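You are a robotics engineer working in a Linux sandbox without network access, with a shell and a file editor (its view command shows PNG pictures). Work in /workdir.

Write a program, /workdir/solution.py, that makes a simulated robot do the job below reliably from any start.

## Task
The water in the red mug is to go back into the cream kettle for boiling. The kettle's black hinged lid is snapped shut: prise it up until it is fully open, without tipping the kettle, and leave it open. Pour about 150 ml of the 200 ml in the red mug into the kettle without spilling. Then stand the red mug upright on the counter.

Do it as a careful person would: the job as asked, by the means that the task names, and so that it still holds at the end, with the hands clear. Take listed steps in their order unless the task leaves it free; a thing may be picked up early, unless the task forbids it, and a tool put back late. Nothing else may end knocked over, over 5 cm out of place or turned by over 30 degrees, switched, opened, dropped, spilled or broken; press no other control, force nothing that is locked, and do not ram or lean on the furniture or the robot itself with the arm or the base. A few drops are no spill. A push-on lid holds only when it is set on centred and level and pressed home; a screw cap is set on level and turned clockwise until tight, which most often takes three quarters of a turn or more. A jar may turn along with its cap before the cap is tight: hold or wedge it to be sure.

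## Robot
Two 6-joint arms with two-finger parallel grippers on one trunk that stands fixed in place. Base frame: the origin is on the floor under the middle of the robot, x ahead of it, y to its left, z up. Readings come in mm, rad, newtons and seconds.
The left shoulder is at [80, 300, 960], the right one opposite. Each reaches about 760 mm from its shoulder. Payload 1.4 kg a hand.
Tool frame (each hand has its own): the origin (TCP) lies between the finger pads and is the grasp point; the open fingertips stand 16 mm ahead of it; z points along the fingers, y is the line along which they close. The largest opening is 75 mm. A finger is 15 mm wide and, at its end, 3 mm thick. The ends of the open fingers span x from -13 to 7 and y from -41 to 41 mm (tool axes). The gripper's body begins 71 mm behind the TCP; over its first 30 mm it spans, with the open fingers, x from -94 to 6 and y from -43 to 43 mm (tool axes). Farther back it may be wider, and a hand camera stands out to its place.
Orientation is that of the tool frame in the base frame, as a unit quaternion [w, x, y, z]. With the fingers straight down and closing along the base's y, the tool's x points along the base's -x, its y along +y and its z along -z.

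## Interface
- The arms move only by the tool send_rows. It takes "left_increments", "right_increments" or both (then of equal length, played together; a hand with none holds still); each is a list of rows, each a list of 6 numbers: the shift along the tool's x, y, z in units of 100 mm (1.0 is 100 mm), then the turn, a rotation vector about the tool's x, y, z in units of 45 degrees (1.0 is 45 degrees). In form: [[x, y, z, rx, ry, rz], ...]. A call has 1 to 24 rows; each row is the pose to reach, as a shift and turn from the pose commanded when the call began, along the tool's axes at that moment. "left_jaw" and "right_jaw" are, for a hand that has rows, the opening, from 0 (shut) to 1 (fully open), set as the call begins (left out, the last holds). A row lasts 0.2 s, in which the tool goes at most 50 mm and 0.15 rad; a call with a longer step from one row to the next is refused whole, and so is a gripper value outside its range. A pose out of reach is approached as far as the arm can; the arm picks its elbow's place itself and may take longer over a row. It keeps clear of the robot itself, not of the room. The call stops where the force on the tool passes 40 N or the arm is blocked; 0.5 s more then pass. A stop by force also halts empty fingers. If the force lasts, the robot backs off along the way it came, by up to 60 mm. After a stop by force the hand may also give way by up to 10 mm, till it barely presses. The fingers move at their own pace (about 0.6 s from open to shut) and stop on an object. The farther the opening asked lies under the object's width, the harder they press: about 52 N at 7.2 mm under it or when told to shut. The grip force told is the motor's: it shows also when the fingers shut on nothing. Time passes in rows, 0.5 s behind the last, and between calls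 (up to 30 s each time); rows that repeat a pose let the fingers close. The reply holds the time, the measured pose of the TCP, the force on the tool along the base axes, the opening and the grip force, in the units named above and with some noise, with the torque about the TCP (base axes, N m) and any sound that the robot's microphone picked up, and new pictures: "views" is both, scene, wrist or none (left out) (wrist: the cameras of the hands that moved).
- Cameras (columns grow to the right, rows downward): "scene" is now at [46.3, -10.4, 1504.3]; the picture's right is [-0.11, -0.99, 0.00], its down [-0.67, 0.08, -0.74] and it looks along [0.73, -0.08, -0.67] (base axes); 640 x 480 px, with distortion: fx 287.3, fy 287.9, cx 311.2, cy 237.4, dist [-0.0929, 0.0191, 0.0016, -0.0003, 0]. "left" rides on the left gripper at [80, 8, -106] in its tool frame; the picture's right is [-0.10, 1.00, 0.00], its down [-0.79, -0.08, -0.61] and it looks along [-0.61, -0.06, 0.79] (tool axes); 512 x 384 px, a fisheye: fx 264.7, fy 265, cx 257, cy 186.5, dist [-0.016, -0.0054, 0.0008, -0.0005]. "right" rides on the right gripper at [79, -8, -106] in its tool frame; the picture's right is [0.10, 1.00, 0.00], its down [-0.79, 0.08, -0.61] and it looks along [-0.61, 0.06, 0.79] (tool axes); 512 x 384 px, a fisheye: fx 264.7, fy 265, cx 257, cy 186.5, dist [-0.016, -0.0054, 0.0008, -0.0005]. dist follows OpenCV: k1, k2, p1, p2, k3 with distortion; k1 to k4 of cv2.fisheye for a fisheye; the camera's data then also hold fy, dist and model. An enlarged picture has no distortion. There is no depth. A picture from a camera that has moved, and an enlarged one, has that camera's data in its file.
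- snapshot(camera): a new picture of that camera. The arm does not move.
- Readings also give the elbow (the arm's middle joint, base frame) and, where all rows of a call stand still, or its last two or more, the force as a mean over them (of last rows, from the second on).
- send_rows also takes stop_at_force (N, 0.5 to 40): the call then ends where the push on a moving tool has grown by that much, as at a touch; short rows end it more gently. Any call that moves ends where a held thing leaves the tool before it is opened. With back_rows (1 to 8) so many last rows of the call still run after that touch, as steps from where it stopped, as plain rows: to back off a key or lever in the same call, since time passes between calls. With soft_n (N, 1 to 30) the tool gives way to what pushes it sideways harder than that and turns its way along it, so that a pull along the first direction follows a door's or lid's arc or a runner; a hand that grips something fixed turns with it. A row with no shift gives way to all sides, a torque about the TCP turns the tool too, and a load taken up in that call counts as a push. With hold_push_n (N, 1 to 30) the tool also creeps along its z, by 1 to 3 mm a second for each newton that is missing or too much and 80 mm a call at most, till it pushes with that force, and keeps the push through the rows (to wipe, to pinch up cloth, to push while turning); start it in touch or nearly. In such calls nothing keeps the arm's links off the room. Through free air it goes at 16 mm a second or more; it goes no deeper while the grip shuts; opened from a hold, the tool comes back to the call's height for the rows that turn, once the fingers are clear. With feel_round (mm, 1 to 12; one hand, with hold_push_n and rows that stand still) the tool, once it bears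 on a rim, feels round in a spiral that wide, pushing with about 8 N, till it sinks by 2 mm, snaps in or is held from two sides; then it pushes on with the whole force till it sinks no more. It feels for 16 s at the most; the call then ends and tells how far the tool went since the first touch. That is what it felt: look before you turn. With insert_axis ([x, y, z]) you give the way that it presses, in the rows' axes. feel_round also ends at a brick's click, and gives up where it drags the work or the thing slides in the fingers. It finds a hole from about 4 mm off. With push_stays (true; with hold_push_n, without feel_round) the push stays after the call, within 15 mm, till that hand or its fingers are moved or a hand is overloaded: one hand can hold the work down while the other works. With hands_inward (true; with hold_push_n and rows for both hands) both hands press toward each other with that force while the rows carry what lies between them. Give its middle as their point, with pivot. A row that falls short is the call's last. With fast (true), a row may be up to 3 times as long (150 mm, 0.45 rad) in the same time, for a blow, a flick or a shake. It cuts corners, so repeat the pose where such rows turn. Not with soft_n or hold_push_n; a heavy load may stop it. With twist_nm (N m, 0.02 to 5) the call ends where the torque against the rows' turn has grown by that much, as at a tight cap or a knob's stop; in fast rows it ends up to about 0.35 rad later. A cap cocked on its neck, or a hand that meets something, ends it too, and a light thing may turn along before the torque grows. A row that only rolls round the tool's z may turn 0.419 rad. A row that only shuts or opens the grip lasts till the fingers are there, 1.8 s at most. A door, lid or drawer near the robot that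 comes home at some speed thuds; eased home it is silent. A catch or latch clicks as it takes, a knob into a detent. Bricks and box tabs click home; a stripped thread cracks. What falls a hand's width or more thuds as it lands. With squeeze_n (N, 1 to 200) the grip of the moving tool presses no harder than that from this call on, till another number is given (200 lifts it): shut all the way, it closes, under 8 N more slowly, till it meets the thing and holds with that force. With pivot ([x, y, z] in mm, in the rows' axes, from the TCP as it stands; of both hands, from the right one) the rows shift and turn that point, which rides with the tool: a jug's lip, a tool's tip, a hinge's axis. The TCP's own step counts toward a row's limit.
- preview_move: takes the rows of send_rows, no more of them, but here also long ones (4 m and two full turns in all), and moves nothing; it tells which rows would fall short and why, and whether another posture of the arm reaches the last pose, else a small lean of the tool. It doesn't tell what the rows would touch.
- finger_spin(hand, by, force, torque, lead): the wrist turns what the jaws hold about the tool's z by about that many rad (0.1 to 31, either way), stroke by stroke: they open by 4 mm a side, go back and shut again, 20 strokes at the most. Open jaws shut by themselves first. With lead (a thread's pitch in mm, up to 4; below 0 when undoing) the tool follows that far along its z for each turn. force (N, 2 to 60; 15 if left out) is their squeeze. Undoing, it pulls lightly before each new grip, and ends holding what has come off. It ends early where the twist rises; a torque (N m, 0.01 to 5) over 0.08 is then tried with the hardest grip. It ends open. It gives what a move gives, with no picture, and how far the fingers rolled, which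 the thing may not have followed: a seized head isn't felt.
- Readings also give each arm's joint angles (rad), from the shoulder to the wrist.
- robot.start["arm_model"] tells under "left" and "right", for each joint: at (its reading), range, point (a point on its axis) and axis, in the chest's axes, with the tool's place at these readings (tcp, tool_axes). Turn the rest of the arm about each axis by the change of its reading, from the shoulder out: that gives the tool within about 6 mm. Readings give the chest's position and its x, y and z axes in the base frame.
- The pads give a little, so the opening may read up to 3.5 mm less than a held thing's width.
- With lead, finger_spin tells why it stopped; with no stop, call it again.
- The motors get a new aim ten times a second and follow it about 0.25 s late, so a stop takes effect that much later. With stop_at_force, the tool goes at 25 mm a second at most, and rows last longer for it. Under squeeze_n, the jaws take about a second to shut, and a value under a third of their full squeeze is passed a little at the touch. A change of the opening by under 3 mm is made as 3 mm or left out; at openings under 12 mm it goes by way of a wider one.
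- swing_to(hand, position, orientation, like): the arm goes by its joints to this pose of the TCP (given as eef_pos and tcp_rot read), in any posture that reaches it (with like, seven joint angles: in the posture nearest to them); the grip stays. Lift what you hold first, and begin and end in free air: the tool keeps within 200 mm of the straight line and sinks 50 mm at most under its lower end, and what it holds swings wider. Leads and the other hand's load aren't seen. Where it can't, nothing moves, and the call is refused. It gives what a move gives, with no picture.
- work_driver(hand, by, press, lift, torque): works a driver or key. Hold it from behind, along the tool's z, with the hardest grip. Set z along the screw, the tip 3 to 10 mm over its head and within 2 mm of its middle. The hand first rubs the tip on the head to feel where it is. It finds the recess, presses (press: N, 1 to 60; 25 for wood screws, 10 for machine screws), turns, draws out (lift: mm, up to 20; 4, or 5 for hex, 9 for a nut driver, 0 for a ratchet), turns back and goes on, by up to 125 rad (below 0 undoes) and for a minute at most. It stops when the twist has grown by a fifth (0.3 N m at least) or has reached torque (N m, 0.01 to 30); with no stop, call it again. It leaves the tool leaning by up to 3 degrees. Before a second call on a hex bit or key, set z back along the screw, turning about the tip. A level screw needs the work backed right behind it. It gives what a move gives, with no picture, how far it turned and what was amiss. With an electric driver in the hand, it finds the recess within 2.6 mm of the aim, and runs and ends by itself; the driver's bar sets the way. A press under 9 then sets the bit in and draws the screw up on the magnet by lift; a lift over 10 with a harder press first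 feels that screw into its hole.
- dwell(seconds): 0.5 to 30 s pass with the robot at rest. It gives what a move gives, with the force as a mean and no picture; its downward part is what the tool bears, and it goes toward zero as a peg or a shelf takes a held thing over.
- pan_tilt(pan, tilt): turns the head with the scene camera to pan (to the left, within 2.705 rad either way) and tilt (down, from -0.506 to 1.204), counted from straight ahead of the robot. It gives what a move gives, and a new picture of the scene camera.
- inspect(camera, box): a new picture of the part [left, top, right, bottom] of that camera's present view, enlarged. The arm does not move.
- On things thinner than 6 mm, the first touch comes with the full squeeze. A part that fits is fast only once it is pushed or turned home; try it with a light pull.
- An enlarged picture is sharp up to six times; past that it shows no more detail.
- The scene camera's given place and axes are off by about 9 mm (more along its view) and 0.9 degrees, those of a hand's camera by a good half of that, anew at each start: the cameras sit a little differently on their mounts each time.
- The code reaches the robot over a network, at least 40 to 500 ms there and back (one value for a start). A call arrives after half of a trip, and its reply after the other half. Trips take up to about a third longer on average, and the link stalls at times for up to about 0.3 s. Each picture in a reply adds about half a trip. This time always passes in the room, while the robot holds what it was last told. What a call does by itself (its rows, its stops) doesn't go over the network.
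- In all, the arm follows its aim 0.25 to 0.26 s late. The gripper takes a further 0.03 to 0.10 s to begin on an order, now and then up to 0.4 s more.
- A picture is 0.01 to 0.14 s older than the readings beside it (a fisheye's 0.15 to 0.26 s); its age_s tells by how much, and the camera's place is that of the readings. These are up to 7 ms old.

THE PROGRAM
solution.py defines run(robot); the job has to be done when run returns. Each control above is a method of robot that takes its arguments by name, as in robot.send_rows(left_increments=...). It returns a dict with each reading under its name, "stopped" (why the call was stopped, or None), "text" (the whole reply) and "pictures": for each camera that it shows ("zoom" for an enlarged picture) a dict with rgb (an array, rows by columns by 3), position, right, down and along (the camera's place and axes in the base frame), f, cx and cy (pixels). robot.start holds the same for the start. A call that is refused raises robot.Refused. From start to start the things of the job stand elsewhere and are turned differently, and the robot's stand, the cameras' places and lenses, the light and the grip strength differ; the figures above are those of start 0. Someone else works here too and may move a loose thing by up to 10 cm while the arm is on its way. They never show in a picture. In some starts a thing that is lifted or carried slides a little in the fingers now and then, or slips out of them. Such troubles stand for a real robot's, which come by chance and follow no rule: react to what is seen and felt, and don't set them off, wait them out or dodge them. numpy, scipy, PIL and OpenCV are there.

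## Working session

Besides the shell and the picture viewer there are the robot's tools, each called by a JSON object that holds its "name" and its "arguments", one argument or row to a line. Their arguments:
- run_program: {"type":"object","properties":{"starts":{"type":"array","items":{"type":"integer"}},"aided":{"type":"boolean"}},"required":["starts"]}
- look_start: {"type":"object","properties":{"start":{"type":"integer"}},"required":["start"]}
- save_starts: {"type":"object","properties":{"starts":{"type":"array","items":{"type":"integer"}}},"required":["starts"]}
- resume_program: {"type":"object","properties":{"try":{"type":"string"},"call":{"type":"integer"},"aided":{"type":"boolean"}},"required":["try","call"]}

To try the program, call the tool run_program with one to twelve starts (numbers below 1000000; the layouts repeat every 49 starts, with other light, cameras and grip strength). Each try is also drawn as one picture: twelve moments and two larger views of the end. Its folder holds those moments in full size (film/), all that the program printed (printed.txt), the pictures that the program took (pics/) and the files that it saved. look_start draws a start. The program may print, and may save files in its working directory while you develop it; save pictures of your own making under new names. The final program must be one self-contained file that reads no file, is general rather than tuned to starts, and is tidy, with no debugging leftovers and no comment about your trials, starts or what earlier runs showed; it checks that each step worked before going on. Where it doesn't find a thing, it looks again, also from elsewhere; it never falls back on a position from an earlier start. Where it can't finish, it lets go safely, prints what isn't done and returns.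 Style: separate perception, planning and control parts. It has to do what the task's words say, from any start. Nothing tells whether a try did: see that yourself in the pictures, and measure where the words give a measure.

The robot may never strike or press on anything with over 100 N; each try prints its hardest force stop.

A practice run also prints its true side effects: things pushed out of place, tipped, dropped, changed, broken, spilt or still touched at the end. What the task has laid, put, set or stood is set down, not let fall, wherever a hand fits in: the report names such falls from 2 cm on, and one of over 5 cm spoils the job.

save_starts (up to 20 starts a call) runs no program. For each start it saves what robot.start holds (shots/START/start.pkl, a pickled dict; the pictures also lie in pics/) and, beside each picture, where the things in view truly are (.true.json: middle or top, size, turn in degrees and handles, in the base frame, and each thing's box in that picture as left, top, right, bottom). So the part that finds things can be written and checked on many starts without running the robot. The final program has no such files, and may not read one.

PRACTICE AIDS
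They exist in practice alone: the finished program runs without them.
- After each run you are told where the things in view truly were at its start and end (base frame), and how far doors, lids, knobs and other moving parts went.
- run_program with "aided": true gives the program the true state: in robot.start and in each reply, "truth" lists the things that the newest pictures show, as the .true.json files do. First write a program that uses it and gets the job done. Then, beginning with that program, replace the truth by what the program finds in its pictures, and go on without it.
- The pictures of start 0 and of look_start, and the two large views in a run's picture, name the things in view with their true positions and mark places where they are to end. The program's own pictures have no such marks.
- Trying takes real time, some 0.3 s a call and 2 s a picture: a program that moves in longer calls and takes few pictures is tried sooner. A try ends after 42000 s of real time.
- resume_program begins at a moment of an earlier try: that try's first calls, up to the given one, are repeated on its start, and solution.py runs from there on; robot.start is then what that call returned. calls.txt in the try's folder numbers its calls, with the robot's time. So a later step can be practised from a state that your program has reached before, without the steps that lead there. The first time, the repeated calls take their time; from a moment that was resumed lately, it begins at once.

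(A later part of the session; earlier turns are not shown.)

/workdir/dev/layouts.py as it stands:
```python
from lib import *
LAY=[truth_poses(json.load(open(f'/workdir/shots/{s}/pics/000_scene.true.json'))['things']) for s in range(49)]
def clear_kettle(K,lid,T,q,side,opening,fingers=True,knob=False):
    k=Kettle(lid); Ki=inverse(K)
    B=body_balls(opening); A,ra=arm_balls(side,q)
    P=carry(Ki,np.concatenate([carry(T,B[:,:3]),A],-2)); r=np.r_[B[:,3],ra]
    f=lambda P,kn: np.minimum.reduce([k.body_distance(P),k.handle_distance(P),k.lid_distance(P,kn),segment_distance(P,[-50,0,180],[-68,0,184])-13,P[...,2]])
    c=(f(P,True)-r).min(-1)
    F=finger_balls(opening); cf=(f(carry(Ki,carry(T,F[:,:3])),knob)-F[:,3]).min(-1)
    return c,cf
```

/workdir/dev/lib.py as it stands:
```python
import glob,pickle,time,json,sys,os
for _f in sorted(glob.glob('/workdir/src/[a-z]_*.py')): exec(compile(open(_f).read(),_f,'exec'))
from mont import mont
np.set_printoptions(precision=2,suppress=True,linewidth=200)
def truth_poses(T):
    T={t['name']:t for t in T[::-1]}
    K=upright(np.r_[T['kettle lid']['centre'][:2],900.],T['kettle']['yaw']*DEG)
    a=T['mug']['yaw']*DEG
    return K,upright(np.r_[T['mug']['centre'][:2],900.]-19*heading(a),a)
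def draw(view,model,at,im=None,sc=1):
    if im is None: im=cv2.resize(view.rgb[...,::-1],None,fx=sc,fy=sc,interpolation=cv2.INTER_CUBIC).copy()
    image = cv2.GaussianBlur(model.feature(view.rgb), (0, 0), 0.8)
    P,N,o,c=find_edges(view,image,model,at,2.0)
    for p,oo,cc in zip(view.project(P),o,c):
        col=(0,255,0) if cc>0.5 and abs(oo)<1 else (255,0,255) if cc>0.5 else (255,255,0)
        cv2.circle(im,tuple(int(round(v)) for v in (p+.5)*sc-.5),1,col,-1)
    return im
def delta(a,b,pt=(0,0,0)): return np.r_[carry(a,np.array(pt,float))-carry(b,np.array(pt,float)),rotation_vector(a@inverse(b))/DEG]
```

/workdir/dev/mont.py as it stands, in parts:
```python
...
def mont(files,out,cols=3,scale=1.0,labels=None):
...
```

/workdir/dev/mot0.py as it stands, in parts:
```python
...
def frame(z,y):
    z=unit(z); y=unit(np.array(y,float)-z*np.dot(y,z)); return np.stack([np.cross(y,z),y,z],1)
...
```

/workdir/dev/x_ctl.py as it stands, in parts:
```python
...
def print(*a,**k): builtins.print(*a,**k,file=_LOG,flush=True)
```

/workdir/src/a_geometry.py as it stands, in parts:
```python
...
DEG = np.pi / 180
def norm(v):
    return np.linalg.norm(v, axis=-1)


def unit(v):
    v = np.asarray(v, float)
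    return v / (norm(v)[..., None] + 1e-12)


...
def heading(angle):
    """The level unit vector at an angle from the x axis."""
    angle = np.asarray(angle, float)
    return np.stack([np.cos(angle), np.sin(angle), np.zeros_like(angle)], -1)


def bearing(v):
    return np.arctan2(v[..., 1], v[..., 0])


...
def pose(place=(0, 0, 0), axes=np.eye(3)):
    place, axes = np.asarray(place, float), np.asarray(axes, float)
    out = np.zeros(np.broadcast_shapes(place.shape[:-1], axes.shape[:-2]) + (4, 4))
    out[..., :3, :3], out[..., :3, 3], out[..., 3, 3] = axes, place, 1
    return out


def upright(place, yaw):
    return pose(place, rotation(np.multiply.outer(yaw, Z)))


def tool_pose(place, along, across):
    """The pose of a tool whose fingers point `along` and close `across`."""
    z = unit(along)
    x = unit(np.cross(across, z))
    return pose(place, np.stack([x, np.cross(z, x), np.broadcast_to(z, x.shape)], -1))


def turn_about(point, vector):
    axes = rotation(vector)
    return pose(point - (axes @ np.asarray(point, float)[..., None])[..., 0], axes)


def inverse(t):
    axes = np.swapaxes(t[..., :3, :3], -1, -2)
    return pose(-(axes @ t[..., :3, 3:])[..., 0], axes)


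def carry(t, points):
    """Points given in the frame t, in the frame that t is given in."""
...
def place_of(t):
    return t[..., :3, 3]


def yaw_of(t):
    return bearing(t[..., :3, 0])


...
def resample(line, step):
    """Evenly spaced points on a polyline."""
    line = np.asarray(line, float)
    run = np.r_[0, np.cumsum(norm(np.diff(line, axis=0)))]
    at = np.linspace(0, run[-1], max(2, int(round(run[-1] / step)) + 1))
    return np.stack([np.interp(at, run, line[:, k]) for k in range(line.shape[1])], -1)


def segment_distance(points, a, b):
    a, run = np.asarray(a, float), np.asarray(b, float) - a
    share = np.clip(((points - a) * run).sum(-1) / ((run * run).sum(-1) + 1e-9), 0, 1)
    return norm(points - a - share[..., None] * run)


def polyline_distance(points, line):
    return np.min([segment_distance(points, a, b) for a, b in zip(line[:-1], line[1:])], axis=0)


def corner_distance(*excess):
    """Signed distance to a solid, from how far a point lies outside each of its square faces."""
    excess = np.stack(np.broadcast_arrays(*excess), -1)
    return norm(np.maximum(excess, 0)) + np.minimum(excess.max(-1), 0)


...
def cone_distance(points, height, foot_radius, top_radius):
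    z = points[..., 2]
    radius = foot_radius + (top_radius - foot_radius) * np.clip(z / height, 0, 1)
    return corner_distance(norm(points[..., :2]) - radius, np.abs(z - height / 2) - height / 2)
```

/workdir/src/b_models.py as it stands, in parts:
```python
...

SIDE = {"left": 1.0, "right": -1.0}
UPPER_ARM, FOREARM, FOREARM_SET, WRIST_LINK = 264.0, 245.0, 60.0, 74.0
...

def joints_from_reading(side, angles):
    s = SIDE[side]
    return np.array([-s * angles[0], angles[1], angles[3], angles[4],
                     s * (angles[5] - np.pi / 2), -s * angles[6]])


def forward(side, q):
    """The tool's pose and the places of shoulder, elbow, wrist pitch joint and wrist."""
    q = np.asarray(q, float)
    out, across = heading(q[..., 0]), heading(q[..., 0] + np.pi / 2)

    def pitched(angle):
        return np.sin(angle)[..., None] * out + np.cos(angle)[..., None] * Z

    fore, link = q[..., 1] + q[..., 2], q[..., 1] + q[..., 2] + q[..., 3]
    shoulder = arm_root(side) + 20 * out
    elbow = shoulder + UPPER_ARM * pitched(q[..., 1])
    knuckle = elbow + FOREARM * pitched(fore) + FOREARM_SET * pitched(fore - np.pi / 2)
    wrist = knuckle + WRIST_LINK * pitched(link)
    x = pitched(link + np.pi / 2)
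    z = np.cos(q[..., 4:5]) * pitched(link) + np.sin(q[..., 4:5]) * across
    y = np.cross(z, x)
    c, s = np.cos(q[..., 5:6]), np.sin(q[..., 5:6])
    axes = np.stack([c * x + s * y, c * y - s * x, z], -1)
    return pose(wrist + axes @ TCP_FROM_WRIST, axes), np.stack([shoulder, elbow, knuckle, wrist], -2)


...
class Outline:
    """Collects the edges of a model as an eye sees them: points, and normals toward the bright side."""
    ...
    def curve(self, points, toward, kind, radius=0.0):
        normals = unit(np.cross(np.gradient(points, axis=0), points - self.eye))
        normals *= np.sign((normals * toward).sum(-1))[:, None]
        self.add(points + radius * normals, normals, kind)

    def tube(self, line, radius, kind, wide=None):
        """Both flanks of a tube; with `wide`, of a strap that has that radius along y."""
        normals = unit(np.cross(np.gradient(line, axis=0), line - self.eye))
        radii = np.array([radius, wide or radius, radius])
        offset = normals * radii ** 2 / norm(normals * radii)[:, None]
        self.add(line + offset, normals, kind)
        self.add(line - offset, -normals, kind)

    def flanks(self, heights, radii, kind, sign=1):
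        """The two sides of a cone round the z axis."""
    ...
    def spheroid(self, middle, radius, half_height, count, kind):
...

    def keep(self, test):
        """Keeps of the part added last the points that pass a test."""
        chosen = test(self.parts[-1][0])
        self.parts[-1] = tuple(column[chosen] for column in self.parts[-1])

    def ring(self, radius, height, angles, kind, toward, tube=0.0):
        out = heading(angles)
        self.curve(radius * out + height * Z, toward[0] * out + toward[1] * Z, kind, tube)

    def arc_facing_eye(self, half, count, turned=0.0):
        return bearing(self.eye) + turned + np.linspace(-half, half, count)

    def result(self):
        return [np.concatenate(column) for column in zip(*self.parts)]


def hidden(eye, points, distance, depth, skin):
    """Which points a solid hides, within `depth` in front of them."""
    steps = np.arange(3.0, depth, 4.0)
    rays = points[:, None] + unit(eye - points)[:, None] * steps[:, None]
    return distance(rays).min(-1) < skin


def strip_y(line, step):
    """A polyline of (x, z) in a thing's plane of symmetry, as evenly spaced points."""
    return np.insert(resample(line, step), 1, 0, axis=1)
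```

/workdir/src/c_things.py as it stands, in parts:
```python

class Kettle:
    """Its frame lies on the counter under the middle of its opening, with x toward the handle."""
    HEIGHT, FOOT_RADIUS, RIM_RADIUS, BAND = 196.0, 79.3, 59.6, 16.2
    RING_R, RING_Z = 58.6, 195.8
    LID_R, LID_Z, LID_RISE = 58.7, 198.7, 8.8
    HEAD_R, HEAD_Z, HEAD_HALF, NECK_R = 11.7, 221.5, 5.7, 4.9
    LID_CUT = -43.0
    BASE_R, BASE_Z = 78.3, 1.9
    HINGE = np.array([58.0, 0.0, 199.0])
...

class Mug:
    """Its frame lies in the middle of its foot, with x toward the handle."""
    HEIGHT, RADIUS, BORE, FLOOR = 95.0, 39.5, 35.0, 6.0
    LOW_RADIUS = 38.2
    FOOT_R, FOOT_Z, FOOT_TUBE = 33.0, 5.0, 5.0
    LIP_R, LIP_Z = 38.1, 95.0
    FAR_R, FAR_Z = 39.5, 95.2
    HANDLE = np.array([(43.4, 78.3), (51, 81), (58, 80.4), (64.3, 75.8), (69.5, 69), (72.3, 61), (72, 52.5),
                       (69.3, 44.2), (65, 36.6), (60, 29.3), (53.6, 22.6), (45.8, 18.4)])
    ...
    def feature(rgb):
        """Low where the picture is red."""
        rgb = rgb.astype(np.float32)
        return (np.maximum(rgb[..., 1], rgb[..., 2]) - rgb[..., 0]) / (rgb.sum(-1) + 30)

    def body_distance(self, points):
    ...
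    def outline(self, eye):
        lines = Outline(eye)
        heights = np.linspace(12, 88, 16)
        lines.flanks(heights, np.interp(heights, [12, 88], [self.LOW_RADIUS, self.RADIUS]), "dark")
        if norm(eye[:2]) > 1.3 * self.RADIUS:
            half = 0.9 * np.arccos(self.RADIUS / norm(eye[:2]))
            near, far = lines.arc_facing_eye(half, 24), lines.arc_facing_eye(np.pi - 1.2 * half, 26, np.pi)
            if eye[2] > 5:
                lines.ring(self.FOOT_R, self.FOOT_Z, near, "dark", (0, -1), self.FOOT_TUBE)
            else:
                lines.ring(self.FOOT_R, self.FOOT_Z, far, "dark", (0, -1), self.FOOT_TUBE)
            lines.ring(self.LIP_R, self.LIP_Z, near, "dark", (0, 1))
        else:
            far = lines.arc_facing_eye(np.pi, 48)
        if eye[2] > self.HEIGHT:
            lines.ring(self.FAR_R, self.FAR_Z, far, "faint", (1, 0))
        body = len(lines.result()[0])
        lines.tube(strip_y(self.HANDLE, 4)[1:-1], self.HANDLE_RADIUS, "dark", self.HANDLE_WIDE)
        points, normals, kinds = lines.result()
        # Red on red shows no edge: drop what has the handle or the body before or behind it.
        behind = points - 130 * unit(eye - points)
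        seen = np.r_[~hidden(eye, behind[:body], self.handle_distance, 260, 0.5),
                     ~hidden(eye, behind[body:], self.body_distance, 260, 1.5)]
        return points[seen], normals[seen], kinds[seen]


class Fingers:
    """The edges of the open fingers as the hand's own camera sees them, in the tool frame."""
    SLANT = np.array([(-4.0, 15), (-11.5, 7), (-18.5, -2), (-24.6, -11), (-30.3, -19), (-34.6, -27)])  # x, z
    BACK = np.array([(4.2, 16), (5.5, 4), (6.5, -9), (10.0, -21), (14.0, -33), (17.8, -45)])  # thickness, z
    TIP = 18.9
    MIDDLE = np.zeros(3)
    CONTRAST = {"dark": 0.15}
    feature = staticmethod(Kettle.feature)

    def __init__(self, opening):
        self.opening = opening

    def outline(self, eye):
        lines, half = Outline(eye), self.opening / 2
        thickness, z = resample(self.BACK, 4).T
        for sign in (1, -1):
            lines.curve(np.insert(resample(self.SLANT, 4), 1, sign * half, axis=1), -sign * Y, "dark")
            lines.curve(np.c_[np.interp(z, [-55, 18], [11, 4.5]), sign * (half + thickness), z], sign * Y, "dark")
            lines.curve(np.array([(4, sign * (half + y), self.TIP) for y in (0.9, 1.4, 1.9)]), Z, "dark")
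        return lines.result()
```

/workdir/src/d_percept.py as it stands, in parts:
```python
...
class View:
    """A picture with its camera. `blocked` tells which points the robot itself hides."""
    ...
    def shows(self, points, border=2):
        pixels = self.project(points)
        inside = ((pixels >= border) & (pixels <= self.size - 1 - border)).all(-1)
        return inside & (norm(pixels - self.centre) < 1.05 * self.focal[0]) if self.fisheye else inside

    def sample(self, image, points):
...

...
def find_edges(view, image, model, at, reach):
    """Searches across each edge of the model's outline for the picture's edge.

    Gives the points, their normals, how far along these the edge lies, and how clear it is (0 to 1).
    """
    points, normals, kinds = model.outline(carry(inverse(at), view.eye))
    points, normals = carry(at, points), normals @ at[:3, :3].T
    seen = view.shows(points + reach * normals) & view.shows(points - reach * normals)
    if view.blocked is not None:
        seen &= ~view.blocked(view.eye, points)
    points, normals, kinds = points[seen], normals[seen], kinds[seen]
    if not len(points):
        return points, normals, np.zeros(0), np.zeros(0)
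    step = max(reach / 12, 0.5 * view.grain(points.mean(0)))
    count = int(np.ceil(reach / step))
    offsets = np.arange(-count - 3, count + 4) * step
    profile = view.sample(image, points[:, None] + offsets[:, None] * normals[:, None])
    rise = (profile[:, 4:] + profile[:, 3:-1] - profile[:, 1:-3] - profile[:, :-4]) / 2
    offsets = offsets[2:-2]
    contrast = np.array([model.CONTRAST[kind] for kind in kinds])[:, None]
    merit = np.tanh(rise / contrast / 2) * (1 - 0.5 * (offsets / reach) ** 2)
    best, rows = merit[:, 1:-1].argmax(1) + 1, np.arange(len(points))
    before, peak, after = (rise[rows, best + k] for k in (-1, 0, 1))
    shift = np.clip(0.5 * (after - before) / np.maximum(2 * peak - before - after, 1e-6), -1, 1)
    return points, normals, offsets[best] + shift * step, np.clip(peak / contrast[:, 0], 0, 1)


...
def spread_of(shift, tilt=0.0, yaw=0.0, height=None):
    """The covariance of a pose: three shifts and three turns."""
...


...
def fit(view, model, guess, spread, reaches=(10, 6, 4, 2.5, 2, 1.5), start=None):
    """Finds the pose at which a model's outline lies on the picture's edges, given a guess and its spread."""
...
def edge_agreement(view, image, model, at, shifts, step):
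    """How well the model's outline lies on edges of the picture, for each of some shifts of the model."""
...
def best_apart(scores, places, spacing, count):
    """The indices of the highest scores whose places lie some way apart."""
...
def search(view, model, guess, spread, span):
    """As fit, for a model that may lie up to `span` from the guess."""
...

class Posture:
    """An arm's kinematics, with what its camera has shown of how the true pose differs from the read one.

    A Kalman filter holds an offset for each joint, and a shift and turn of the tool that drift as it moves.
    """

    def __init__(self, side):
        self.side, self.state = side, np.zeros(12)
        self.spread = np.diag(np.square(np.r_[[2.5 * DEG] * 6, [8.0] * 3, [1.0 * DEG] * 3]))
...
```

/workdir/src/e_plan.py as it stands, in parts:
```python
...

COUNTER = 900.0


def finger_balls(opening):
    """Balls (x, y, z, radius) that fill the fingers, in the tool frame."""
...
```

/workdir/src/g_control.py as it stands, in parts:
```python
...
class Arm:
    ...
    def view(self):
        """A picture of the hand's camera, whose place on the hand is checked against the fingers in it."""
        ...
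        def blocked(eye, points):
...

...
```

```bash
cd /workdir; for s in 44 45 21; do echo == $s; cut -c1-150 runs/019_start$s/trace.txt | grep -v -E "^(5|15) "; done
```

```text
== 44
plan left -20.0 1 31.346675763379015
   look Kettle 0.65 span 60 off [-0.8 -6.3  4.2 -2.6 -0.7  0.9]
   look Kettle 0.54 span 17 off [-1.1  0.6  1.8 -0.1 -0.1  0.3]
   look Kettle 0.56 span 12 off [ 0.3  2.3 -0.2 -0.1  0.1  0.2]
ready lid -0.0 tilt 0 slid [0. 0. 0.] F [ 1.  -1.3  2.2] M 0.03 tip [-63.8  -0.6 205.5] lag [-0.1 -0.3 -0. ]
25 lid -0.0 tilt 0 slid [0. 0. 0.] F [ 0.1 -0.6  3.1] M 0.12 tip [-38.2  -0.5 184.6] lag [-0.4 -1.1  0.1]
   look Kettle 0.42 span 12 off [ 0.1 -0.  -0.3  0.   0.1 -0.6]
in lid -0.0 tilt 0 slid [0. 0. 0.] F [-0.7 -0.7  2.7] M 0.13 tip [-38.2  -0.5 184.5] lag [-0.4 -1.1  0.1]
('slope', 44) lid 0.3 tilt 0 slid [ 1. -0.  0.] F [ 1.1 -0.4  6.1] M 0.28 tip [-36.7  -0.9 186.7] lag [-0.9 -0.6 -0.3]
('slope', 38) lid 0.7 tilt 0 slid [ 4.  -0.1  0. ] F [-0.1  0.8  4.5] M 0.28 tip [-34.1  -1.5 189. ] lag [-1.3 -0.5 -0.1]
('slope', 32) lid 3.0 tilt 0 slid [ 5.  -0.2  0. ] F [ 3.4 -0.7  3.9] M 0.19 tip [-29.7  -2.2 190.5] lag [-0.8 -0.9 -0.2]
('slope', 26) lid 4.1 tilt 0 slid [ 5.  -0.2  0. ] F [-0.8 -0.2  3. ] M 0.17 tip [-28.8  -0.8 193.9] lag [-0.6 -0.9 -0.2]
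('slope', 20) lid 5.8 tilt 0 slid [ 6.  -0.2  0. ] F [ 1.8 -1.4  2.6] M 0.21 tip [-28.   -0.9 197.5] lag [-0.9 -1.2 -0.2]
('slope', 14) lid 7.5 tilt 0 slid [ 6.  -0.2  0. ] F [0.4 0.5 4.8] M 0.2 tip [-28.1  -1.3 201.3] lag [-0.9 -1.3 -0.2]
('slope', 8) lid 9.5 tilt 0 slid [ 6.  -0.2  0. ] F [-1.6  0.4  2.7] M 0.25 tip [-29.1   0.  206.4] lag [-0.7 -1.3 -0.4]
deeper lid 10.6 tilt 0 slid [ 7.  -0.2  0. ] F [-5.9  2.1  1. ] M 0.07 tip [-24.7  -0.2 207.2] lag [-0.7 -1.5 -0.2]
('arc', 15) lid 10.4 tilt 0 slid [ 7.  -0.2  0. ] F [-5.4  1.3 -2.2] M -0.11 tip [-23.2  -0.3 206.8] lag [-0.2 -0.3 -0.2]
('arc', 30) lid 18.5 tilt 0 slid [ 7.  -0.2  0. ] F [-2.8  0.5 -2.8] M -0.07 tip [-17.6  -1.1 219.1] lag [ 0.3  0.7 -0.1]
('arc', 45) lid 34.4 tilt 0 slid [ 7.  -0.2  0. ] F [-4.1  0.5 -2.7] M -0.05 tip [ -8.   -0.7 239.9] lag [ 0.1  0.5 -0.1]
('arc', 60) lid 50.7 tilt 0 slid [ 7.  -0.2  0. ] F [-5.2  1.2 -2.8] M -0.08 tip [  7.3   0.1 257. ] lag [-0.1  0.3  0. ]
('arc', 70) lid 61.7 tilt 0 slid [ 7.  -0.2  0. ] F [-4.9  0.6 -2.2] M -0.08 tip [ 19.8  -0.1 265.7] lag [-0.1  0.2  0. ]
('arc', 78) lid 70.0 tilt 0 slid [ 7.  -0.2  0. ] F [-4.8  1.2 -2.5] M -0.05 tip [ 29.5  -0.4 271.3] lag [-0.2  0.1  0. ]
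('arc', 82) lid 73.9 tilt 0 slid [ 7.  -0.2  0. ] F [-5.2  1.1 -3. ] M -0.06 tip [ 34.8  -0.2 272.9] lag [-0.3  0.   0. ]
('arc', 86) lid 81.9 tilt 0 slid [ 7.  -0.2  0. ] F [-4.4  0.2 -2.2] M -0.05 tip [ 40.2   0.1 275.3] lag [-0.4 -0.  -0. ]
off lid 81.9 tilt 0 slid [ 7.  -0.2  0. ] F [ 4.6 -1.3  3.5] M 0.07 tip [  6.4   0.6 272.1] lag [-0.   0.6 -0.1]
== 45
plan left 29.999999999999996 -1 12.683355191963102
   look Kettle 0.59 span 60 off [ 4.2 -1.  -3.3 -0.3  1.9  2.6]
   look Kettle 0.59 span 16 off [ 0.6 -0.7  0.3  0.2 -0.4 -0.1]
   look Kettle 0.61 span 12 off [ 0.2 -0.1  0.7 -0.  -0.1 -0.1]
ready lid -0.0 tilt 0 slid [0. 0. 0.] F [-0.5  3.6  1. ] M -0.02 tip [-63.2  -3.5 204.5] lag [0.  0.3 0.2]
25 lid 0.0 tilt 0 slid [ 1. -0.  0.] F [-1.3  4.1  5.2] M 0.0 tip [-41.1   2.7 187.8] lag [ 1.7 -0.3  0.2]
   look Kettle 0.64 span 12 off [ 0.1 -0.4 -0.6  0.   0.2 -0.2]
in lid 0.0 tilt 0 slid [ 1. -0.  0.] F [-1.4  4.6  4.8] M -0.06 tip [-41.6   2.3 188.5] lag [ 1.7 -0.3  0.2]
('slope', 44) lid 0.2 tilt 0 slid [ 1. -0.  0.] F [-0.9  4.5  5.8] M 0.19 tip [-40.7   2.5 189.3] lag [2.  0.8 0.9]
('slope', 38) lid 0.5 tilt 0 slid [ 1. -0.  0.] F [-2.6  5.2  6.2] M 0.2 tip [-39.3   2.6 190.2] lag [1.7 0.9 1.1]
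('slope', 32) lid 1.2 tilt 0 slid [ 1.   1.5 -1. ] F [-2.2  4.5  5.3] M 0.15 tip [-38.3   3.3 191.3] lag [1.1 0.9 1.2]
('slope', 26) lid 3.7 tilt 0 slid [ 1.   1.5 -1. ] F [-1.3  2.4  1.7] M 0.02 tip [-34.6   3.  192.5] lag [0.8 0.4 0.8]
('slope', 20) lid 5.2 tilt 0 slid [ 1.   1.5 -1. ] F [-2.2  4.1  1.9] M 0.06 tip [-33.3   3.4 195.4] lag [0.9 0.5 0.9]
('slope', 14) lid 6.9 tilt 0 slid [ 1.   1.5 -1. ] F [-1.3  4.6  2.5] M 0.09 tip [-31.9   3.9 198.5] lag [0.9 0.8 1.1]
('slope', 8) lid 10.4 tilt 0 slid [ 1.   1.5 -1. ] F [-0.4  0.7  0.3] M 0.01 tip [-28.8   1.  204.1] lag [1.2 0.3 0.9]
deeper lid 11.2 tilt 0 slid [ 1.   1.5 -1. ] F [-1.3 -0.7  0. ] M -0.02 tip [-24.    0.  204.4] lag [0.8 0.1 0.5]
('arc', 15) lid 12.7 tilt 0 slid [ 1.   1.5 -1. ] F [-1.3 -2.8 -2.6] M 0.02 tip [-22.4   0.1 206.6] lag [0.3 0.2 0.4]
('arc', 30) lid 22.2 tilt 0 slid [ 1.   1.5 -1. ] F [-1.   0.4 -2.9] M 0.01 tip [-17.7   0.6 221.7] lag [-0.4  0.1  0.2]
('arc', 45) lid 38.0 tilt 0 slid [ 1.   1.5 -1. ] F [ 0.1 -0.  -2.6] M 0.04 tip [ -6.5   1.4 240.7] lag [-0.4  0.1  0.2]
('arc', 60) lid 53.5 tilt 0 slid [ 1.   1.5 -1. ] F [-1.3 -0.4 -2.6] M -0.0 tip [  7.2   1.5 256.7] lag [-0.2  0.2  0.3]
('arc', 70) lid 65.6 tilt 0 slid [ 1.   1.5 -1. ] F [-1.1 -0.2 -2.3] M -0.0 tip [ 19.7   0.8 268. ] lag [0.2 0.2 0.3]
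('arc', 78) lid 73.3 tilt 0 slid [ 1.   1.5 -1. ] F [-1.3 -1.9 -2.8] M 0.05 tip [ 29.3   0.3 273.2] lag [0.3 0.1 0.3]
('arc', 82) lid 82.0 tilt 0 slid [ 1.   1.5 -1. ] F [-1.6 -2.3 -3.1] M 0.01 tip [ 35.4  -0.8 278. ] lag [ 0.5 -0.   0.1]
off lid 82.0 tilt 0 slid [ 1.   1.5 -1. ] F [ 1.7  3.1 -0.1] M -0.01 tip [ -1.7   2.2 275.9] lag [ 0.  -0.2  0.5]
== 21
plan right -45.0 1 9.284603627362742
   look Kettle 0.74 span 60 off [ 5.4 12.8 28.3  2.8 -3.3 -0.8]
   look Kettle 0.72 span 19 off [ 2.4 -3.  -0.6  0.5 -0.4  0.3]
   look Kettle 0.73 span 13 off [-1.8  0.1 -0.3  0.1  0.2 -0.4]
ready lid -0.0 tilt 0 slid [0. 0. 0.] F [ 6.2 -4.2  5.1] M 0.11 tip [-62.6   8.6 205.6] lag [ 0.1 -0.1  0. ]
25 lid -0.0 tilt 0 slid [ 0.2 -1.5  1. ] F [-6.5  4.2  0.6] M -0.09 tip [-42.6  -4.1 190.3] lag [-0.6 -1.2  0.1]
   look Kettle 0.76 span 12 off [-3.5  1.9 -0.3 -0.2  0.3  0.1]
in lid -0.0 tilt 0 slid [ 0.2 -1.5  1. ] F [-7.9  4.5  1.4] M -0.09 tip [-44.   -7.6 190.5] lag [-0.6 -1.2  0.1]
('slope', 44) lid 0.1 tilt 0 slid [ 4.5 -2.8  1. ] F [ 3.1 -3.6  6.1] M 0.26 tip [-40.6  -9.4 192.5] lag [-1.5 -0.3 -0.9]
('slope', 38) lid 0.4 tilt 0 slid [ 5.6 -4.1  2. ] F [ 2.8 -2.4  4.3] M 0.27 tip [-39.4 -10.  193.8] lag [-1.1 -0.4 -1.2]
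('slope', 32) lid 0.9 tilt 0 slid [ 7.8 -4.7  2. ] F [ 4.8 -6.3  5.4] M 0.26 tip [-37.6 -11.  195.8] lag [-1.1 -0.3 -1.4]
('slope', 26) lid 3.8 tilt 0 slid [ 9. -6.  3.] F [-1.6  0.8  1.5] M 0.07 tip [-34.9 -10.8 197.8] lag [-1.1 -0.5 -1.1]
('slope', 20) lid 5.3 tilt 0 slid [11.1 -6.6  3. ] F [ 3.1 -4.7  2.5] M 0.16 tip [-33.5 -11.4 201.2] lag [-1.  -1.  -1.2]
('slope', 14) lid 6.8 tilt 0 slid [12.1 -6.5  3. ] F [-3.4  2.   1.1] M 0.07 tip [-32.8 -10.9 203.1] lag [-1.  -0.4 -1.1]
('slope', 8) lid 7.9 tilt 0 slid [12.1 -6.5  3. ] F [ 1.  -1.1  0.9] M 0.13 tip [-33.3  -8.6 205.1] lag [-0.6 -0.1 -1.1]
deeper lid 9.6 tilt 0 slid [12.1 -6.5  3. ] F [-6.8  3.3 -1.7] M -0.04 tip [-28.2  -8.8 205.9] lag [-0.7 -0.3 -1. ]
('arc', 15) lid 9.6 tilt 0 slid [12.1 -6.5  3. ] F [-4.7  3.9 -1.8] M -0.08 tip [-27.6  -8.3 205.9] lag [-0.1  0.1 -0.9]
('arc', 30) lid 21.5 tilt 0 slid [12.1 -6.5  3. ] F [-4.2  2.2 -1.2] M -0.07 tip [-21.3  -7.6 225.5] lag [-0.1  0.2 -0.4]
('arc', 45) lid 37.3 tilt 0 slid [12.1 -6.5  3. ] F [-6.   4.1 -3.3] M -0.01 tip [-11.3  -4.8 247.1] lag [-0.2  0.2  0.1]
('arc', 60) lid 52.5 tilt 0 slid [12.1 -6.5  3. ] F [-7.4  3.9 -3.4] M -0.08 tip [  4.3  -5.5 263.9] lag [-0.2 -0.   0.1]
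('arc', 70) lid 61.6 tilt 0 slid [12.1 -6.5  3. ] F [-6.   4.6 -3.1] M -0.0 tip [ 15.9  -6.2 272.3] lag [-0.4 -0.1  0.1]
('arc', 78) lid 69.8 tilt 0 slid [12.1 -6.5  3. ] F [-8.9  6.6 -4.4] M -0.04 tip [ 26.8  -5.4 278.3] lag [-0.5 -0.1  0. ]
('arc', 82) lid 73.2 tilt 0 slid [12.1 -6.5  3. ] F [-9.5  5.2 -4.5] M -0.08 tip [ 31.5  -6.3 281.2] lag [-0.5 -0.1  0. ]
('arc', 86) lid 81.9 tilt 0 slid [12.1 -6.5  3. ] F [-7.9  4.9 -5. ] M -0.05 tip [ 37.   -5.4 283.8] lag [-0.6 -0.3  0.2]
off lid 81.9 tilt 0 slid [12.1 -6.5  3. ] F [ 7.2 -5.6  2.8] M 0.09 tip [  3.5  -6.2 270.5] lag [ 0.4  1.  -0.1]
```

```bash
cd /workdir; python3 - <<'E'
p='src/b_models.py'; s=open(p).read()
s=s.replace('''    def keep(self, test):''','''    def hull(self, cloud, kind):
        """The silhouette of a convex solid that is given by points on its surface."""
        middle = cloud.mean(0)
        local = (cloud - self.eye) @ tool_pose(middle, middle - self.eye, np.cross(middle - self.eye, Z + 0.01))[:3, :3]
        corners = cloud[cv2.convexHull(np.float32(1000 * local[:, :2] / local[:, 2:]), returnPoints=False)[:, 0]]
        points = resample(np.r_[corners, corners[:1]], 6)
        self.curve(points, points - middle, kind)

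    def keep(self, test):''')
a=s.index('def joints_from_reading'); b=s.index('def forward')
s=s[:a]+s[b:]
open(p,'w').write(s)
p='src/c_things.py'; s=open(p).read()
a=s.index('class Kettle'); b=s.index('class Mug')
s=s[:a]+'''def brightness(rgb):
    return np.log(rgb.astype(np.float32).mean(-1) + 25)


def redness(rgb):
    rgb = rgb.astype(np.float32)
    return (rgb[..., 0] - np.maximum(rgb[..., 1], rgb[..., 2])) / (rgb.sum(-1) + 30)


class Lid:
    """The kettle's lid at an angle, in the kettle's frame."""
    HINGE = np.array([58.0, 0.0, 199.0])
    FULLY_OPEN = 82 * DEG
    RADIUS, BRIM_Z, RISE, CUT = 58.7, 198.7, 8.8, -43.0
    PLUG_R, PLUG_Z = 52.0, 191.5
    KNOB = np.array([-14.5, 0.0, 221.5])
    KNOB_R, KNOB_HALF, NECK_R = 11.7, 5.7, 4.9
    CONTRAST = {"dark": 0.35}
    feature = staticmethod(brightness)

    def __init__(self, angle):
        self.pose = turn_about(self.HINGE, angle * Y)
        self.undo = inverse(self.pose)

    def disc_distance(self, points):
        points = carry(self.undo, points)
        radius = norm(points[..., :2])
        top = 209 - 6 * np.minimum(radius / 56, 1) ** 2
        return corner_distance(np.maximum(radius - 56, self.CUT - points[..., 0]),
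                               np.maximum(points[..., 2] - top, 193 - points[..., 2]))

    def knob_distance(self, points):
        return segment_distance(carry(self.undo, points), self.KNOB - 10 * Z, self.KNOB - 3 * Z) - 12

    def outline(self, eye):
        lines = Outline(carry(self.undo, eye))
        rings = [(self.PLUG_R, self.PLUG_Z), (self.RADIUS, self.BRIM_Z - 2)]
        rings += [(self.RADIUS * np.cos(a), self.BRIM_Z + self.RISE * np.sin(a)) for a in np.linspace(0, 1.4, 8)]
        cloud = np.concatenate([r * heading(np.arange(0, 360, 6) * DEG) + z * Z for r, z in rings])
        lines.hull(np.maximum(cloud, (self.CUT, -np.inf, 0)), "dark")
        disc = len(lines.result()[0])
        lines.spheroid(self.KNOB, self.KNOB_R, self.KNOB_HALF, 28, "dark")
        lines.keep(lambda p: norm((p - self.KNOB)[:, :2]) + 3 * (p[:, 2] - self.KNOB[2] + self.KNOB_HALF) > 12)
        lines.tube(np.linspace(self.KNOB - 13 * Z, self.KNOB - 8 * Z, 3), self.NECK_R, "dark")
        points, normals, kinds = lines.result()
        points, normals = carry(self.pose, points), normals @ self.pose[:3, :3].T
        # Black on black shows no edge: drop what has the knob or the disc before or behind it.
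        behind = points - 130 * unit(eye - points)
        seen = np.r_[~hidden(eye, behind[:disc], self.knob_distance, 260, 1.0),
                     ~hidden(eye, behind[disc:], self.disc_distance, 260, 1.5)]
        seen &= ~hidden(eye, points, Kettle.body_distance, 220, -1.0) & (Kettle.body_distance(points) > 0.5)
        return points[seen], normals[seen], kinds[seen]


class Kettle:
    """Its frame lies on the counter under the middle of its mouth, with x toward the handle.

    With no angle given for the lid, the outline is that of the parts which do not depend on it.
    """
    HEIGHT, FOOT_RADIUS, RIM_RADIUS, BAND = 196.0, 79.3, 59.6, 16.2
    RING_R, RING_Z = 58.6, 195.8
    BASE_R, BASE_Z = 78.3, 1.9
    MOUTH_R, MOUTH_Z = 56.0, 195.5
    SPOUT = np.array([(-48.0, 29.0), (-58.0, 19.0), (-68.0, 9.5), (-73.0, 3.0)])
    HANDLE = np.array([(62, 176.7), (80, 178.6), (95.6, 179.7), (107.1, 176.5), (116.5, 168.5), (121.8, 156.3),
                       (124.1, 115), (126.5, 75), (124.7, 60), (116, 48.3), (103.6, 42.1), (79, 36.1)])
    HANDLE_RADIUS = 11.1
    SWITCH = np.array([(32, -71, 22), (50, -110, 24)], float)
    MIDDLE = np.array([0.0, 0.0, 150.0])
    CONTRAST = {"dark": 0.35, "faint": 0.1}
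    feature = staticmethod(brightness)

    def __init__(self, lid=None):
        self.lid = lid

    @classmethod
    def body_distance(cls, points):
        return cone_distance(points, cls.HEIGHT, cls.FOOT_RADIUS + 1, cls.RIM_RADIUS)

    @classmethod
    def handle_distance(cls, points):
        return polyline_distance(points, np.insert(cls.HANDLE[[0, 2, 4, 5, 7, 9, 11]], 1, 0, axis=1)) - cls.HANDLE_RADIUS

    def distance(self, points):
        lid = Lid(self.lid)
        return np.minimum.reduce([self.body_distance(points), self.handle_distance(points),
                                  lid.disc_distance(points), lid.knob_distance(points),
                                  segment_distance(points, (-50, 0, 180), (-68, 0, 184)) - 13,
                                  segment_distance(points, *self.SWITCH) - 14])

    def outline(self, eye):
        lines = Outline(eye)
        heights = np.linspace(25, 175, 16)
        lines.flanks(heights, np.interp(heights, [self.BAND, self.HEIGHT], [self.FOOT_RADIUS, self.RIM_RADIUS]), "faint", -1)
        near = lines.arc_facing_eye(65 * DEG, 22)
        lines.ring(self.FOOT_RADIUS, self.BAND, near, "dark", (0, 1))
        lines.ring(self.BASE_R, self.BASE_Z, near, "dark", (0, -1))
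        lines.tube(strip_y(self.HANDLE, 7)[1:-1], self.HANDLE_RADIUS, "dark")
        if self.lid is not None and self.lid < 5 * DEG:
            half = np.arccos(self.RING_R / max(norm(eye[:2]), 70))
            lines.ring(self.RING_R, self.RING_Z, lines.arc_facing_eye(half, 28), "dark", (0, -1))
            lines.keep(lambda p: (p[:, 0] > Lid.CUT + 3) & (p[:, 0] < 55))
        elif self.lid is not None and self.lid > 60 * DEG and eye[2] > self.HEIGHT + 20:
            side = np.r_[self.MOUTH_R * heading(np.arange(24, 140, 8) * DEG)[:, :2], self.SPOUT]
            mouth = resample(np.r_[side, side[::-1] * (1, -1)], 6)
            lines.curve(np.insert(mouth, 2, self.MOUTH_Z, axis=1), np.insert(mouth, 2, 0, axis=1), "dark")
        points, normals, kinds = lines.result()
        seen = ~hidden(eye, points, self.body_distance, 220, -2.5) & ~hidden(eye, points, self.handle_distance, 220, -3.5)
        if self.lid is None:
            return points[seen], normals[seen], kinds[seen]
        lid = Lid(self.lid)
        if self.lid > 5 * DEG:
            seen &= ~hidden(eye, points, lid.disc_distance, 220, 1.0)
        return [np.r_[own[seen], more] for own, more in zip((points, normals, kinds), lid.outline(eye))]


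'''+s[b:]
s=s.replace('''        """Low where the picture is red."""
        rgb = rgb.astype(np.float32)
        return (np.maximum(rgb[..., 1], rgb[..., 2]) - rgb[..., 0]) / (rgb.sum(-1) + 30)
''','''        return -redness(rgb)
''').replace("staticmethod(Kettle.feature)","staticmethod(brightness)")
s=s.replace('''        # Red on red shows no edge: drop what has the handle or the body before or behind it.
        behind = points - 130 * unit(eye - points)
        seen = np.r_[~hidden(eye, behind[:body], self.handle_distance, 260, 0.5),
                     ~hidden(eye, behind[body:], self.body_distance, 260, 1.5)]
        return points[seen], normals[seen], kinds[seen]
''','''        # The handle is paler than the body, so in front of it its edges face the other way.
        behind = points - 130 * unit(eye - points)
        normals[body:][hidden(eye, behind[body:], self.body_distance, 130, -1.0)] *= -1
        seen = np.r_[~hidden(eye, behind[:body], self.handle_distance, 260, 0.5),
                     ~hidden(eye, points[body:], self.body_distance, 130, 1.0)]
        return points[seen], normals[seen], kinds[seen]
''')
open(p,'w').write(s)
p='src/d_percept.py'; s=open(p).read()
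a=s.index('class Posture')
s=s[:a]+'''def places_on_counter(view, step):
    """A grid of places on the counter that the view shows."""
    x, y = np.meshgrid(np.arange(280, 860, step), np.arange(-560, 561, step))
    places = np.stack([x.ravel(), y.ravel(), np.full(x.size, COUNTER)], -1)
    return places[view.shows(places + 60 * Z, 12)]


def sample_round(view, image, places, spots):
    """An image's values at spots (radius, angle from the side that faces the eye, height) round upright axes."""
    radius, angle, height = np.array(spots, float).T
    out = heading(bearing(view.eye - places)[:, None] + angle * DEG)
    return view.sample(image, places[:, None] + radius[:, None] * out + height[:, None] * Z)


def spot_kettle(view):
    """Likely places of the kettle in a wide view: a pale body with a dark top and a dark band at its foot."""
    places, image = places_on_counter(view, 6), cv2.GaussianBlur(brightness(view.rgb), (0, 0), 0.8)
    body = sample_round(view, image, places, [(80 - z / 10, a, z) for a in range(-60, 61, 20) for z in (35, 80, 125, 170)])
    top = sample_round(view, image, places, [(r, a, 200) for a in range(0, 360, 30) for r in (25, 46)])
    band = sample_round(view, image, places, [(79, a, 9) for a in range(-50, 51, 10)])
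    scores = np.percentile(body, 30, axis=1) - 0.6 * top.mean(1) - 0.4 * band.mean(1)
    return [places[k] for k in best_apart(scores, places, 80, 2) if scores[k] > 0.25]


def spot_mug(view):
    """Likely places of the red mug in a wide view: a red body under a pale mouth."""
    places, image = places_on_counter(view, 4), np.clip(redness(view.rgb) / 0.3, 0, 1)
    body = sample_round(view, image, places, [(39, a, z) for a in range(-60, 61, 20) for z in (12, 35, 58, 82)])
    mouth = sample_round(view, image, places, [(26, a, 95) for a in range(0, 360, 45)])
    scores = body.mean(1) - 0.5 * mouth.mean(1)
    return [places[k] for k in best_apart(scores, places, 60, 2) if scores[k] > 0.3]


def find_standing(view, model, place):
    """Fits a thing that stands near a place in the head's enlarged view, at any turn."""
    image, spread = model.feature(view.rgb), spread_of(15, 1 * DEG, 0.15, 9)
    across = np.arange(-12, 13, 4.0)
    shifts = np.stack(np.meshgrid(across, across, [0.0]), -1).reshape(-1, 3)
    yaws = np.arange(0, 360, 10) * DEG
    scores = np.array([edge_agreement(view, image, model, upright(place, yaw), shifts, 4.0) for yaw in yaws])
    guesses = [upright(place + shifts[scores[k].argmax()], yaws[k]) for k in best_apart(scores.max(1), heading(yaws), 0.3, 4)]
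    return max((fit(view, model, guess, spread) for guess in guesses), key=lambda sighting: sighting.score)


def stand_on_counter(model, at):
    """The upright pose on the counter that lies nearest to a fitted one."""
    return upright(np.r_[carry(at, model.MIDDLE)[:2], COUNTER], yaw_of(at))


def lid_angle(view, kettle, most=88 * DEG):
    """The angle at which the lid's outline agrees best with the picture."""
    image, angles = brightness(view.rgb), np.arange(0, most, 2 * DEG)
    scores = [edge_agreement(view, image, Lid(angle), kettle, np.zeros((1, 3)), 3.0)[0] for angle in angles]
    return angles[np.argmax(scores)]


def water_volume(view, mug):
    """The ml in the mug, from the bluish line that the water draws on its far wall; None if none shows."""
    eye, up = carry(inverse(mug), view.eye), mug[2, :3]
    wall = Mug.BORE * heading(bearing(eye) + np.pi + np.linspace(-1.1, 1.1, 41))
    heights = np.arange(Mug.FLOOR, Mug.HEIGHT - 6, 0.25)
    points = wall + (heights[:, None] - wall @ up / up[2])[..., None] * Z
    share = (Mug.HEIGHT - points[..., 2]) / (eye[2] - points[..., 2])
    seen = (norm((points + share[..., None] * (eye - points))[..., :2]) < Mug.BORE - 1.5)[:-24]
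    rgb = view.rgb.astype(np.float32)
    tint = view.sample((rgb[..., 1] + rgb[..., 2] - 2 * rgb[..., 0]) / (rgb.sum(-1) + 30), carry(mug, points))
    ridge = tint[12:-12] - np.maximum(tint[:-24], tint[24:])
    scores = np.convolve((ridge * seen).sum(1) / (seen.sum(1) + 5), np.ones(3) / 3, "same")
    if scores.max() < 0.012:
        return None
    return np.pi * Mug.BORE ** 2 * (heights[12 + scores.argmax()] - Mug.FLOOR) / 1000


'''+s[a:]
s=s.replace('''    points, normals = carry(at, points), normals @ at[:3, :3].T
    contrast = np.array([model.CONTRAST[kind] for kind in kinds])
    blurred''','''    points, normals = carry(at, points), normals @ at[:3, :3].T
    if view.blocked is not None:
        free = ~view.blocked(view.eye, points)
        points, normals, kinds = points[free], normals[free], kinds[free]
    if not len(points):
        return np.zeros(len(shifts))
    contrast = np.array([model.CONTRAST[kind] for kind in kinds])
    blurred''')
open(p,'w').write(s)
p='src/e_plan.py'; s=open(p).read(); s=s.replace('COUNTER = 900.0\n\n\n','');open(p,'w').write(s)
p='src/b_models.py'; s=open(p).read(); s=s.replace('SIDE = {','COUNTER = 900.0\nSIDE = {');open(p,'w').write(s)
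E
cat > dev/p1.py <<'E'
from layouts import *
ek=[];em=[]
for s,(K,M) in enumerate(LAY):
    st=pickle.load(open(f'shots/{s}/start.pkl','rb')); v=View(st['pictures']['scene']); t=time.time()
    k=spot_kettle(v); m=spot_mug(v)
    dk=[int(norm(p-place_of(K))) for p in k]; dm=[int(norm(p-place_of(M))) for p in m]
    if not dk or not dm or dk[0]>35 or dm[0]>35: print(s,dk,dm)
print('t',time.time()-t)
ims=[]
for f in sorted(glob.glob('runs/008_*/log.pkl')):
    L=pickle.load(open(f,'rb')); K,M=truth_poses(L['truth']); v=View(L['scene']); t=time.time()
    vk=View(L['kettle']); a=find_standing(vk,Kettle(0.),spot_kettle(v)[0]); b=find_standing(vk,Kettle(Lid.FULLY_OPEN),spot_kettle(v)[0]); c=find_standing(vk,Kettle(),spot_kettle(v)[0]); vm=View(L['mug']); m=find_standing(vm,Mug(),spot_mug(v)[0])
    print(f[5:16],np.round([a.score,b.score,c.score],2),delta(a.pose,K)[[0,1,2,5]],round(delta(c.pose,K)[5]),lid_angle(vk,c.pose)/DEG,round(m.score,2),delta(m.pose,M)[[0,1,2,5]],water_volume(vm,m.pose),round(time.time()-t,1))
    ims.append(draw(vm,Mug(),m.pose))
for f in sorted(glob.glob('runs/018_*/log.pkl')):
    for e in pickle.load(open(f,'rb')):
        if 'zoom' in e:
            a=e['T']['mug']['yaw']*DEG; M=upright(np.r_[e['T']['mug']['centre'][:2],900.]-19*heading(a),a); vm=View(e['zoom']); m=search(vm,Mug(),M,spread_of(20,.02,.1),30); m=find_standing(vm,Mug(),place_of(m.pose)); print(f[5:16],round(m.score,2),delta(m.pose,M)[[0,1,2,5]],water_volume(vm,m.pose))
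for s in (17,12):
    for e in pickle.load(open(f'runs/014_start{s}/log.pkl','rb')):
        if 'open' in e:
            t=e['T']['kettle']; K=upright(np.r_[t['centre'][:2],900.]-28.5*heading(t['yaw']*DEG),t['yaw']*DEG); v=View(e['open']); r=search(v,Kettle(Lid.FULLY_OPEN),K,spread_of(20,.02,.1),30); print(r.score,lid_angle(v,r.pose)/DEG,delta(r.pose,K)); ims.insert(0,draw(v,Kettle(Lid.FULLY_OPEN),r.pose))
mont(ims[:2],'out/v1.png',2,1.1)
E
dev/r p1
```

```text
Traceback (most recent call last):
  File "/workdir/dev/p1.py", line 5, in <module>
    k=spot_kettle(v); m=spot_mug(v)
                        ~~~~~~~~^^^
  File "/workdir/src/d_percept.py", line 188, in spot_mug
    body = sample_round(view, image, places, [(39, a, z) for a in range(-60, 61, 20) for z in (12, 35, 58, 82)])
  File "/workdir/src/d_percept.py", line 172, in sample_round
    return view.sample(image, places[:, None] + radius[:, None] * out + height[:, None] * Z)
           ~~~~~~~~~~~^^^^^^^^^^^^^^^^^^^^^^^^^^^^^^^^^^^^^^^^^^^^^^^^^^^^^^^^^^^^^^^^^^^^^^
  File "/workdir/src/d_percept.py", line 44, in sample
    values = cv2.remap(image, rows[..., 0], rows[..., 1], cv2.INTER_LINEAR, borderMode=cv2.BORDER_REPLICATE)
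cv2.error: OpenCV(4.12.0) /io/opencv/modules/imgproc/src/imgwarp.cpp:1713: error: (-215:Assertion failed) dst.cols < SHRT_MAX && dst.rows < SHRT_MAX && src.cols < SHRT_MAX && src.rows < SHRT_MAX in function 'remap'
```

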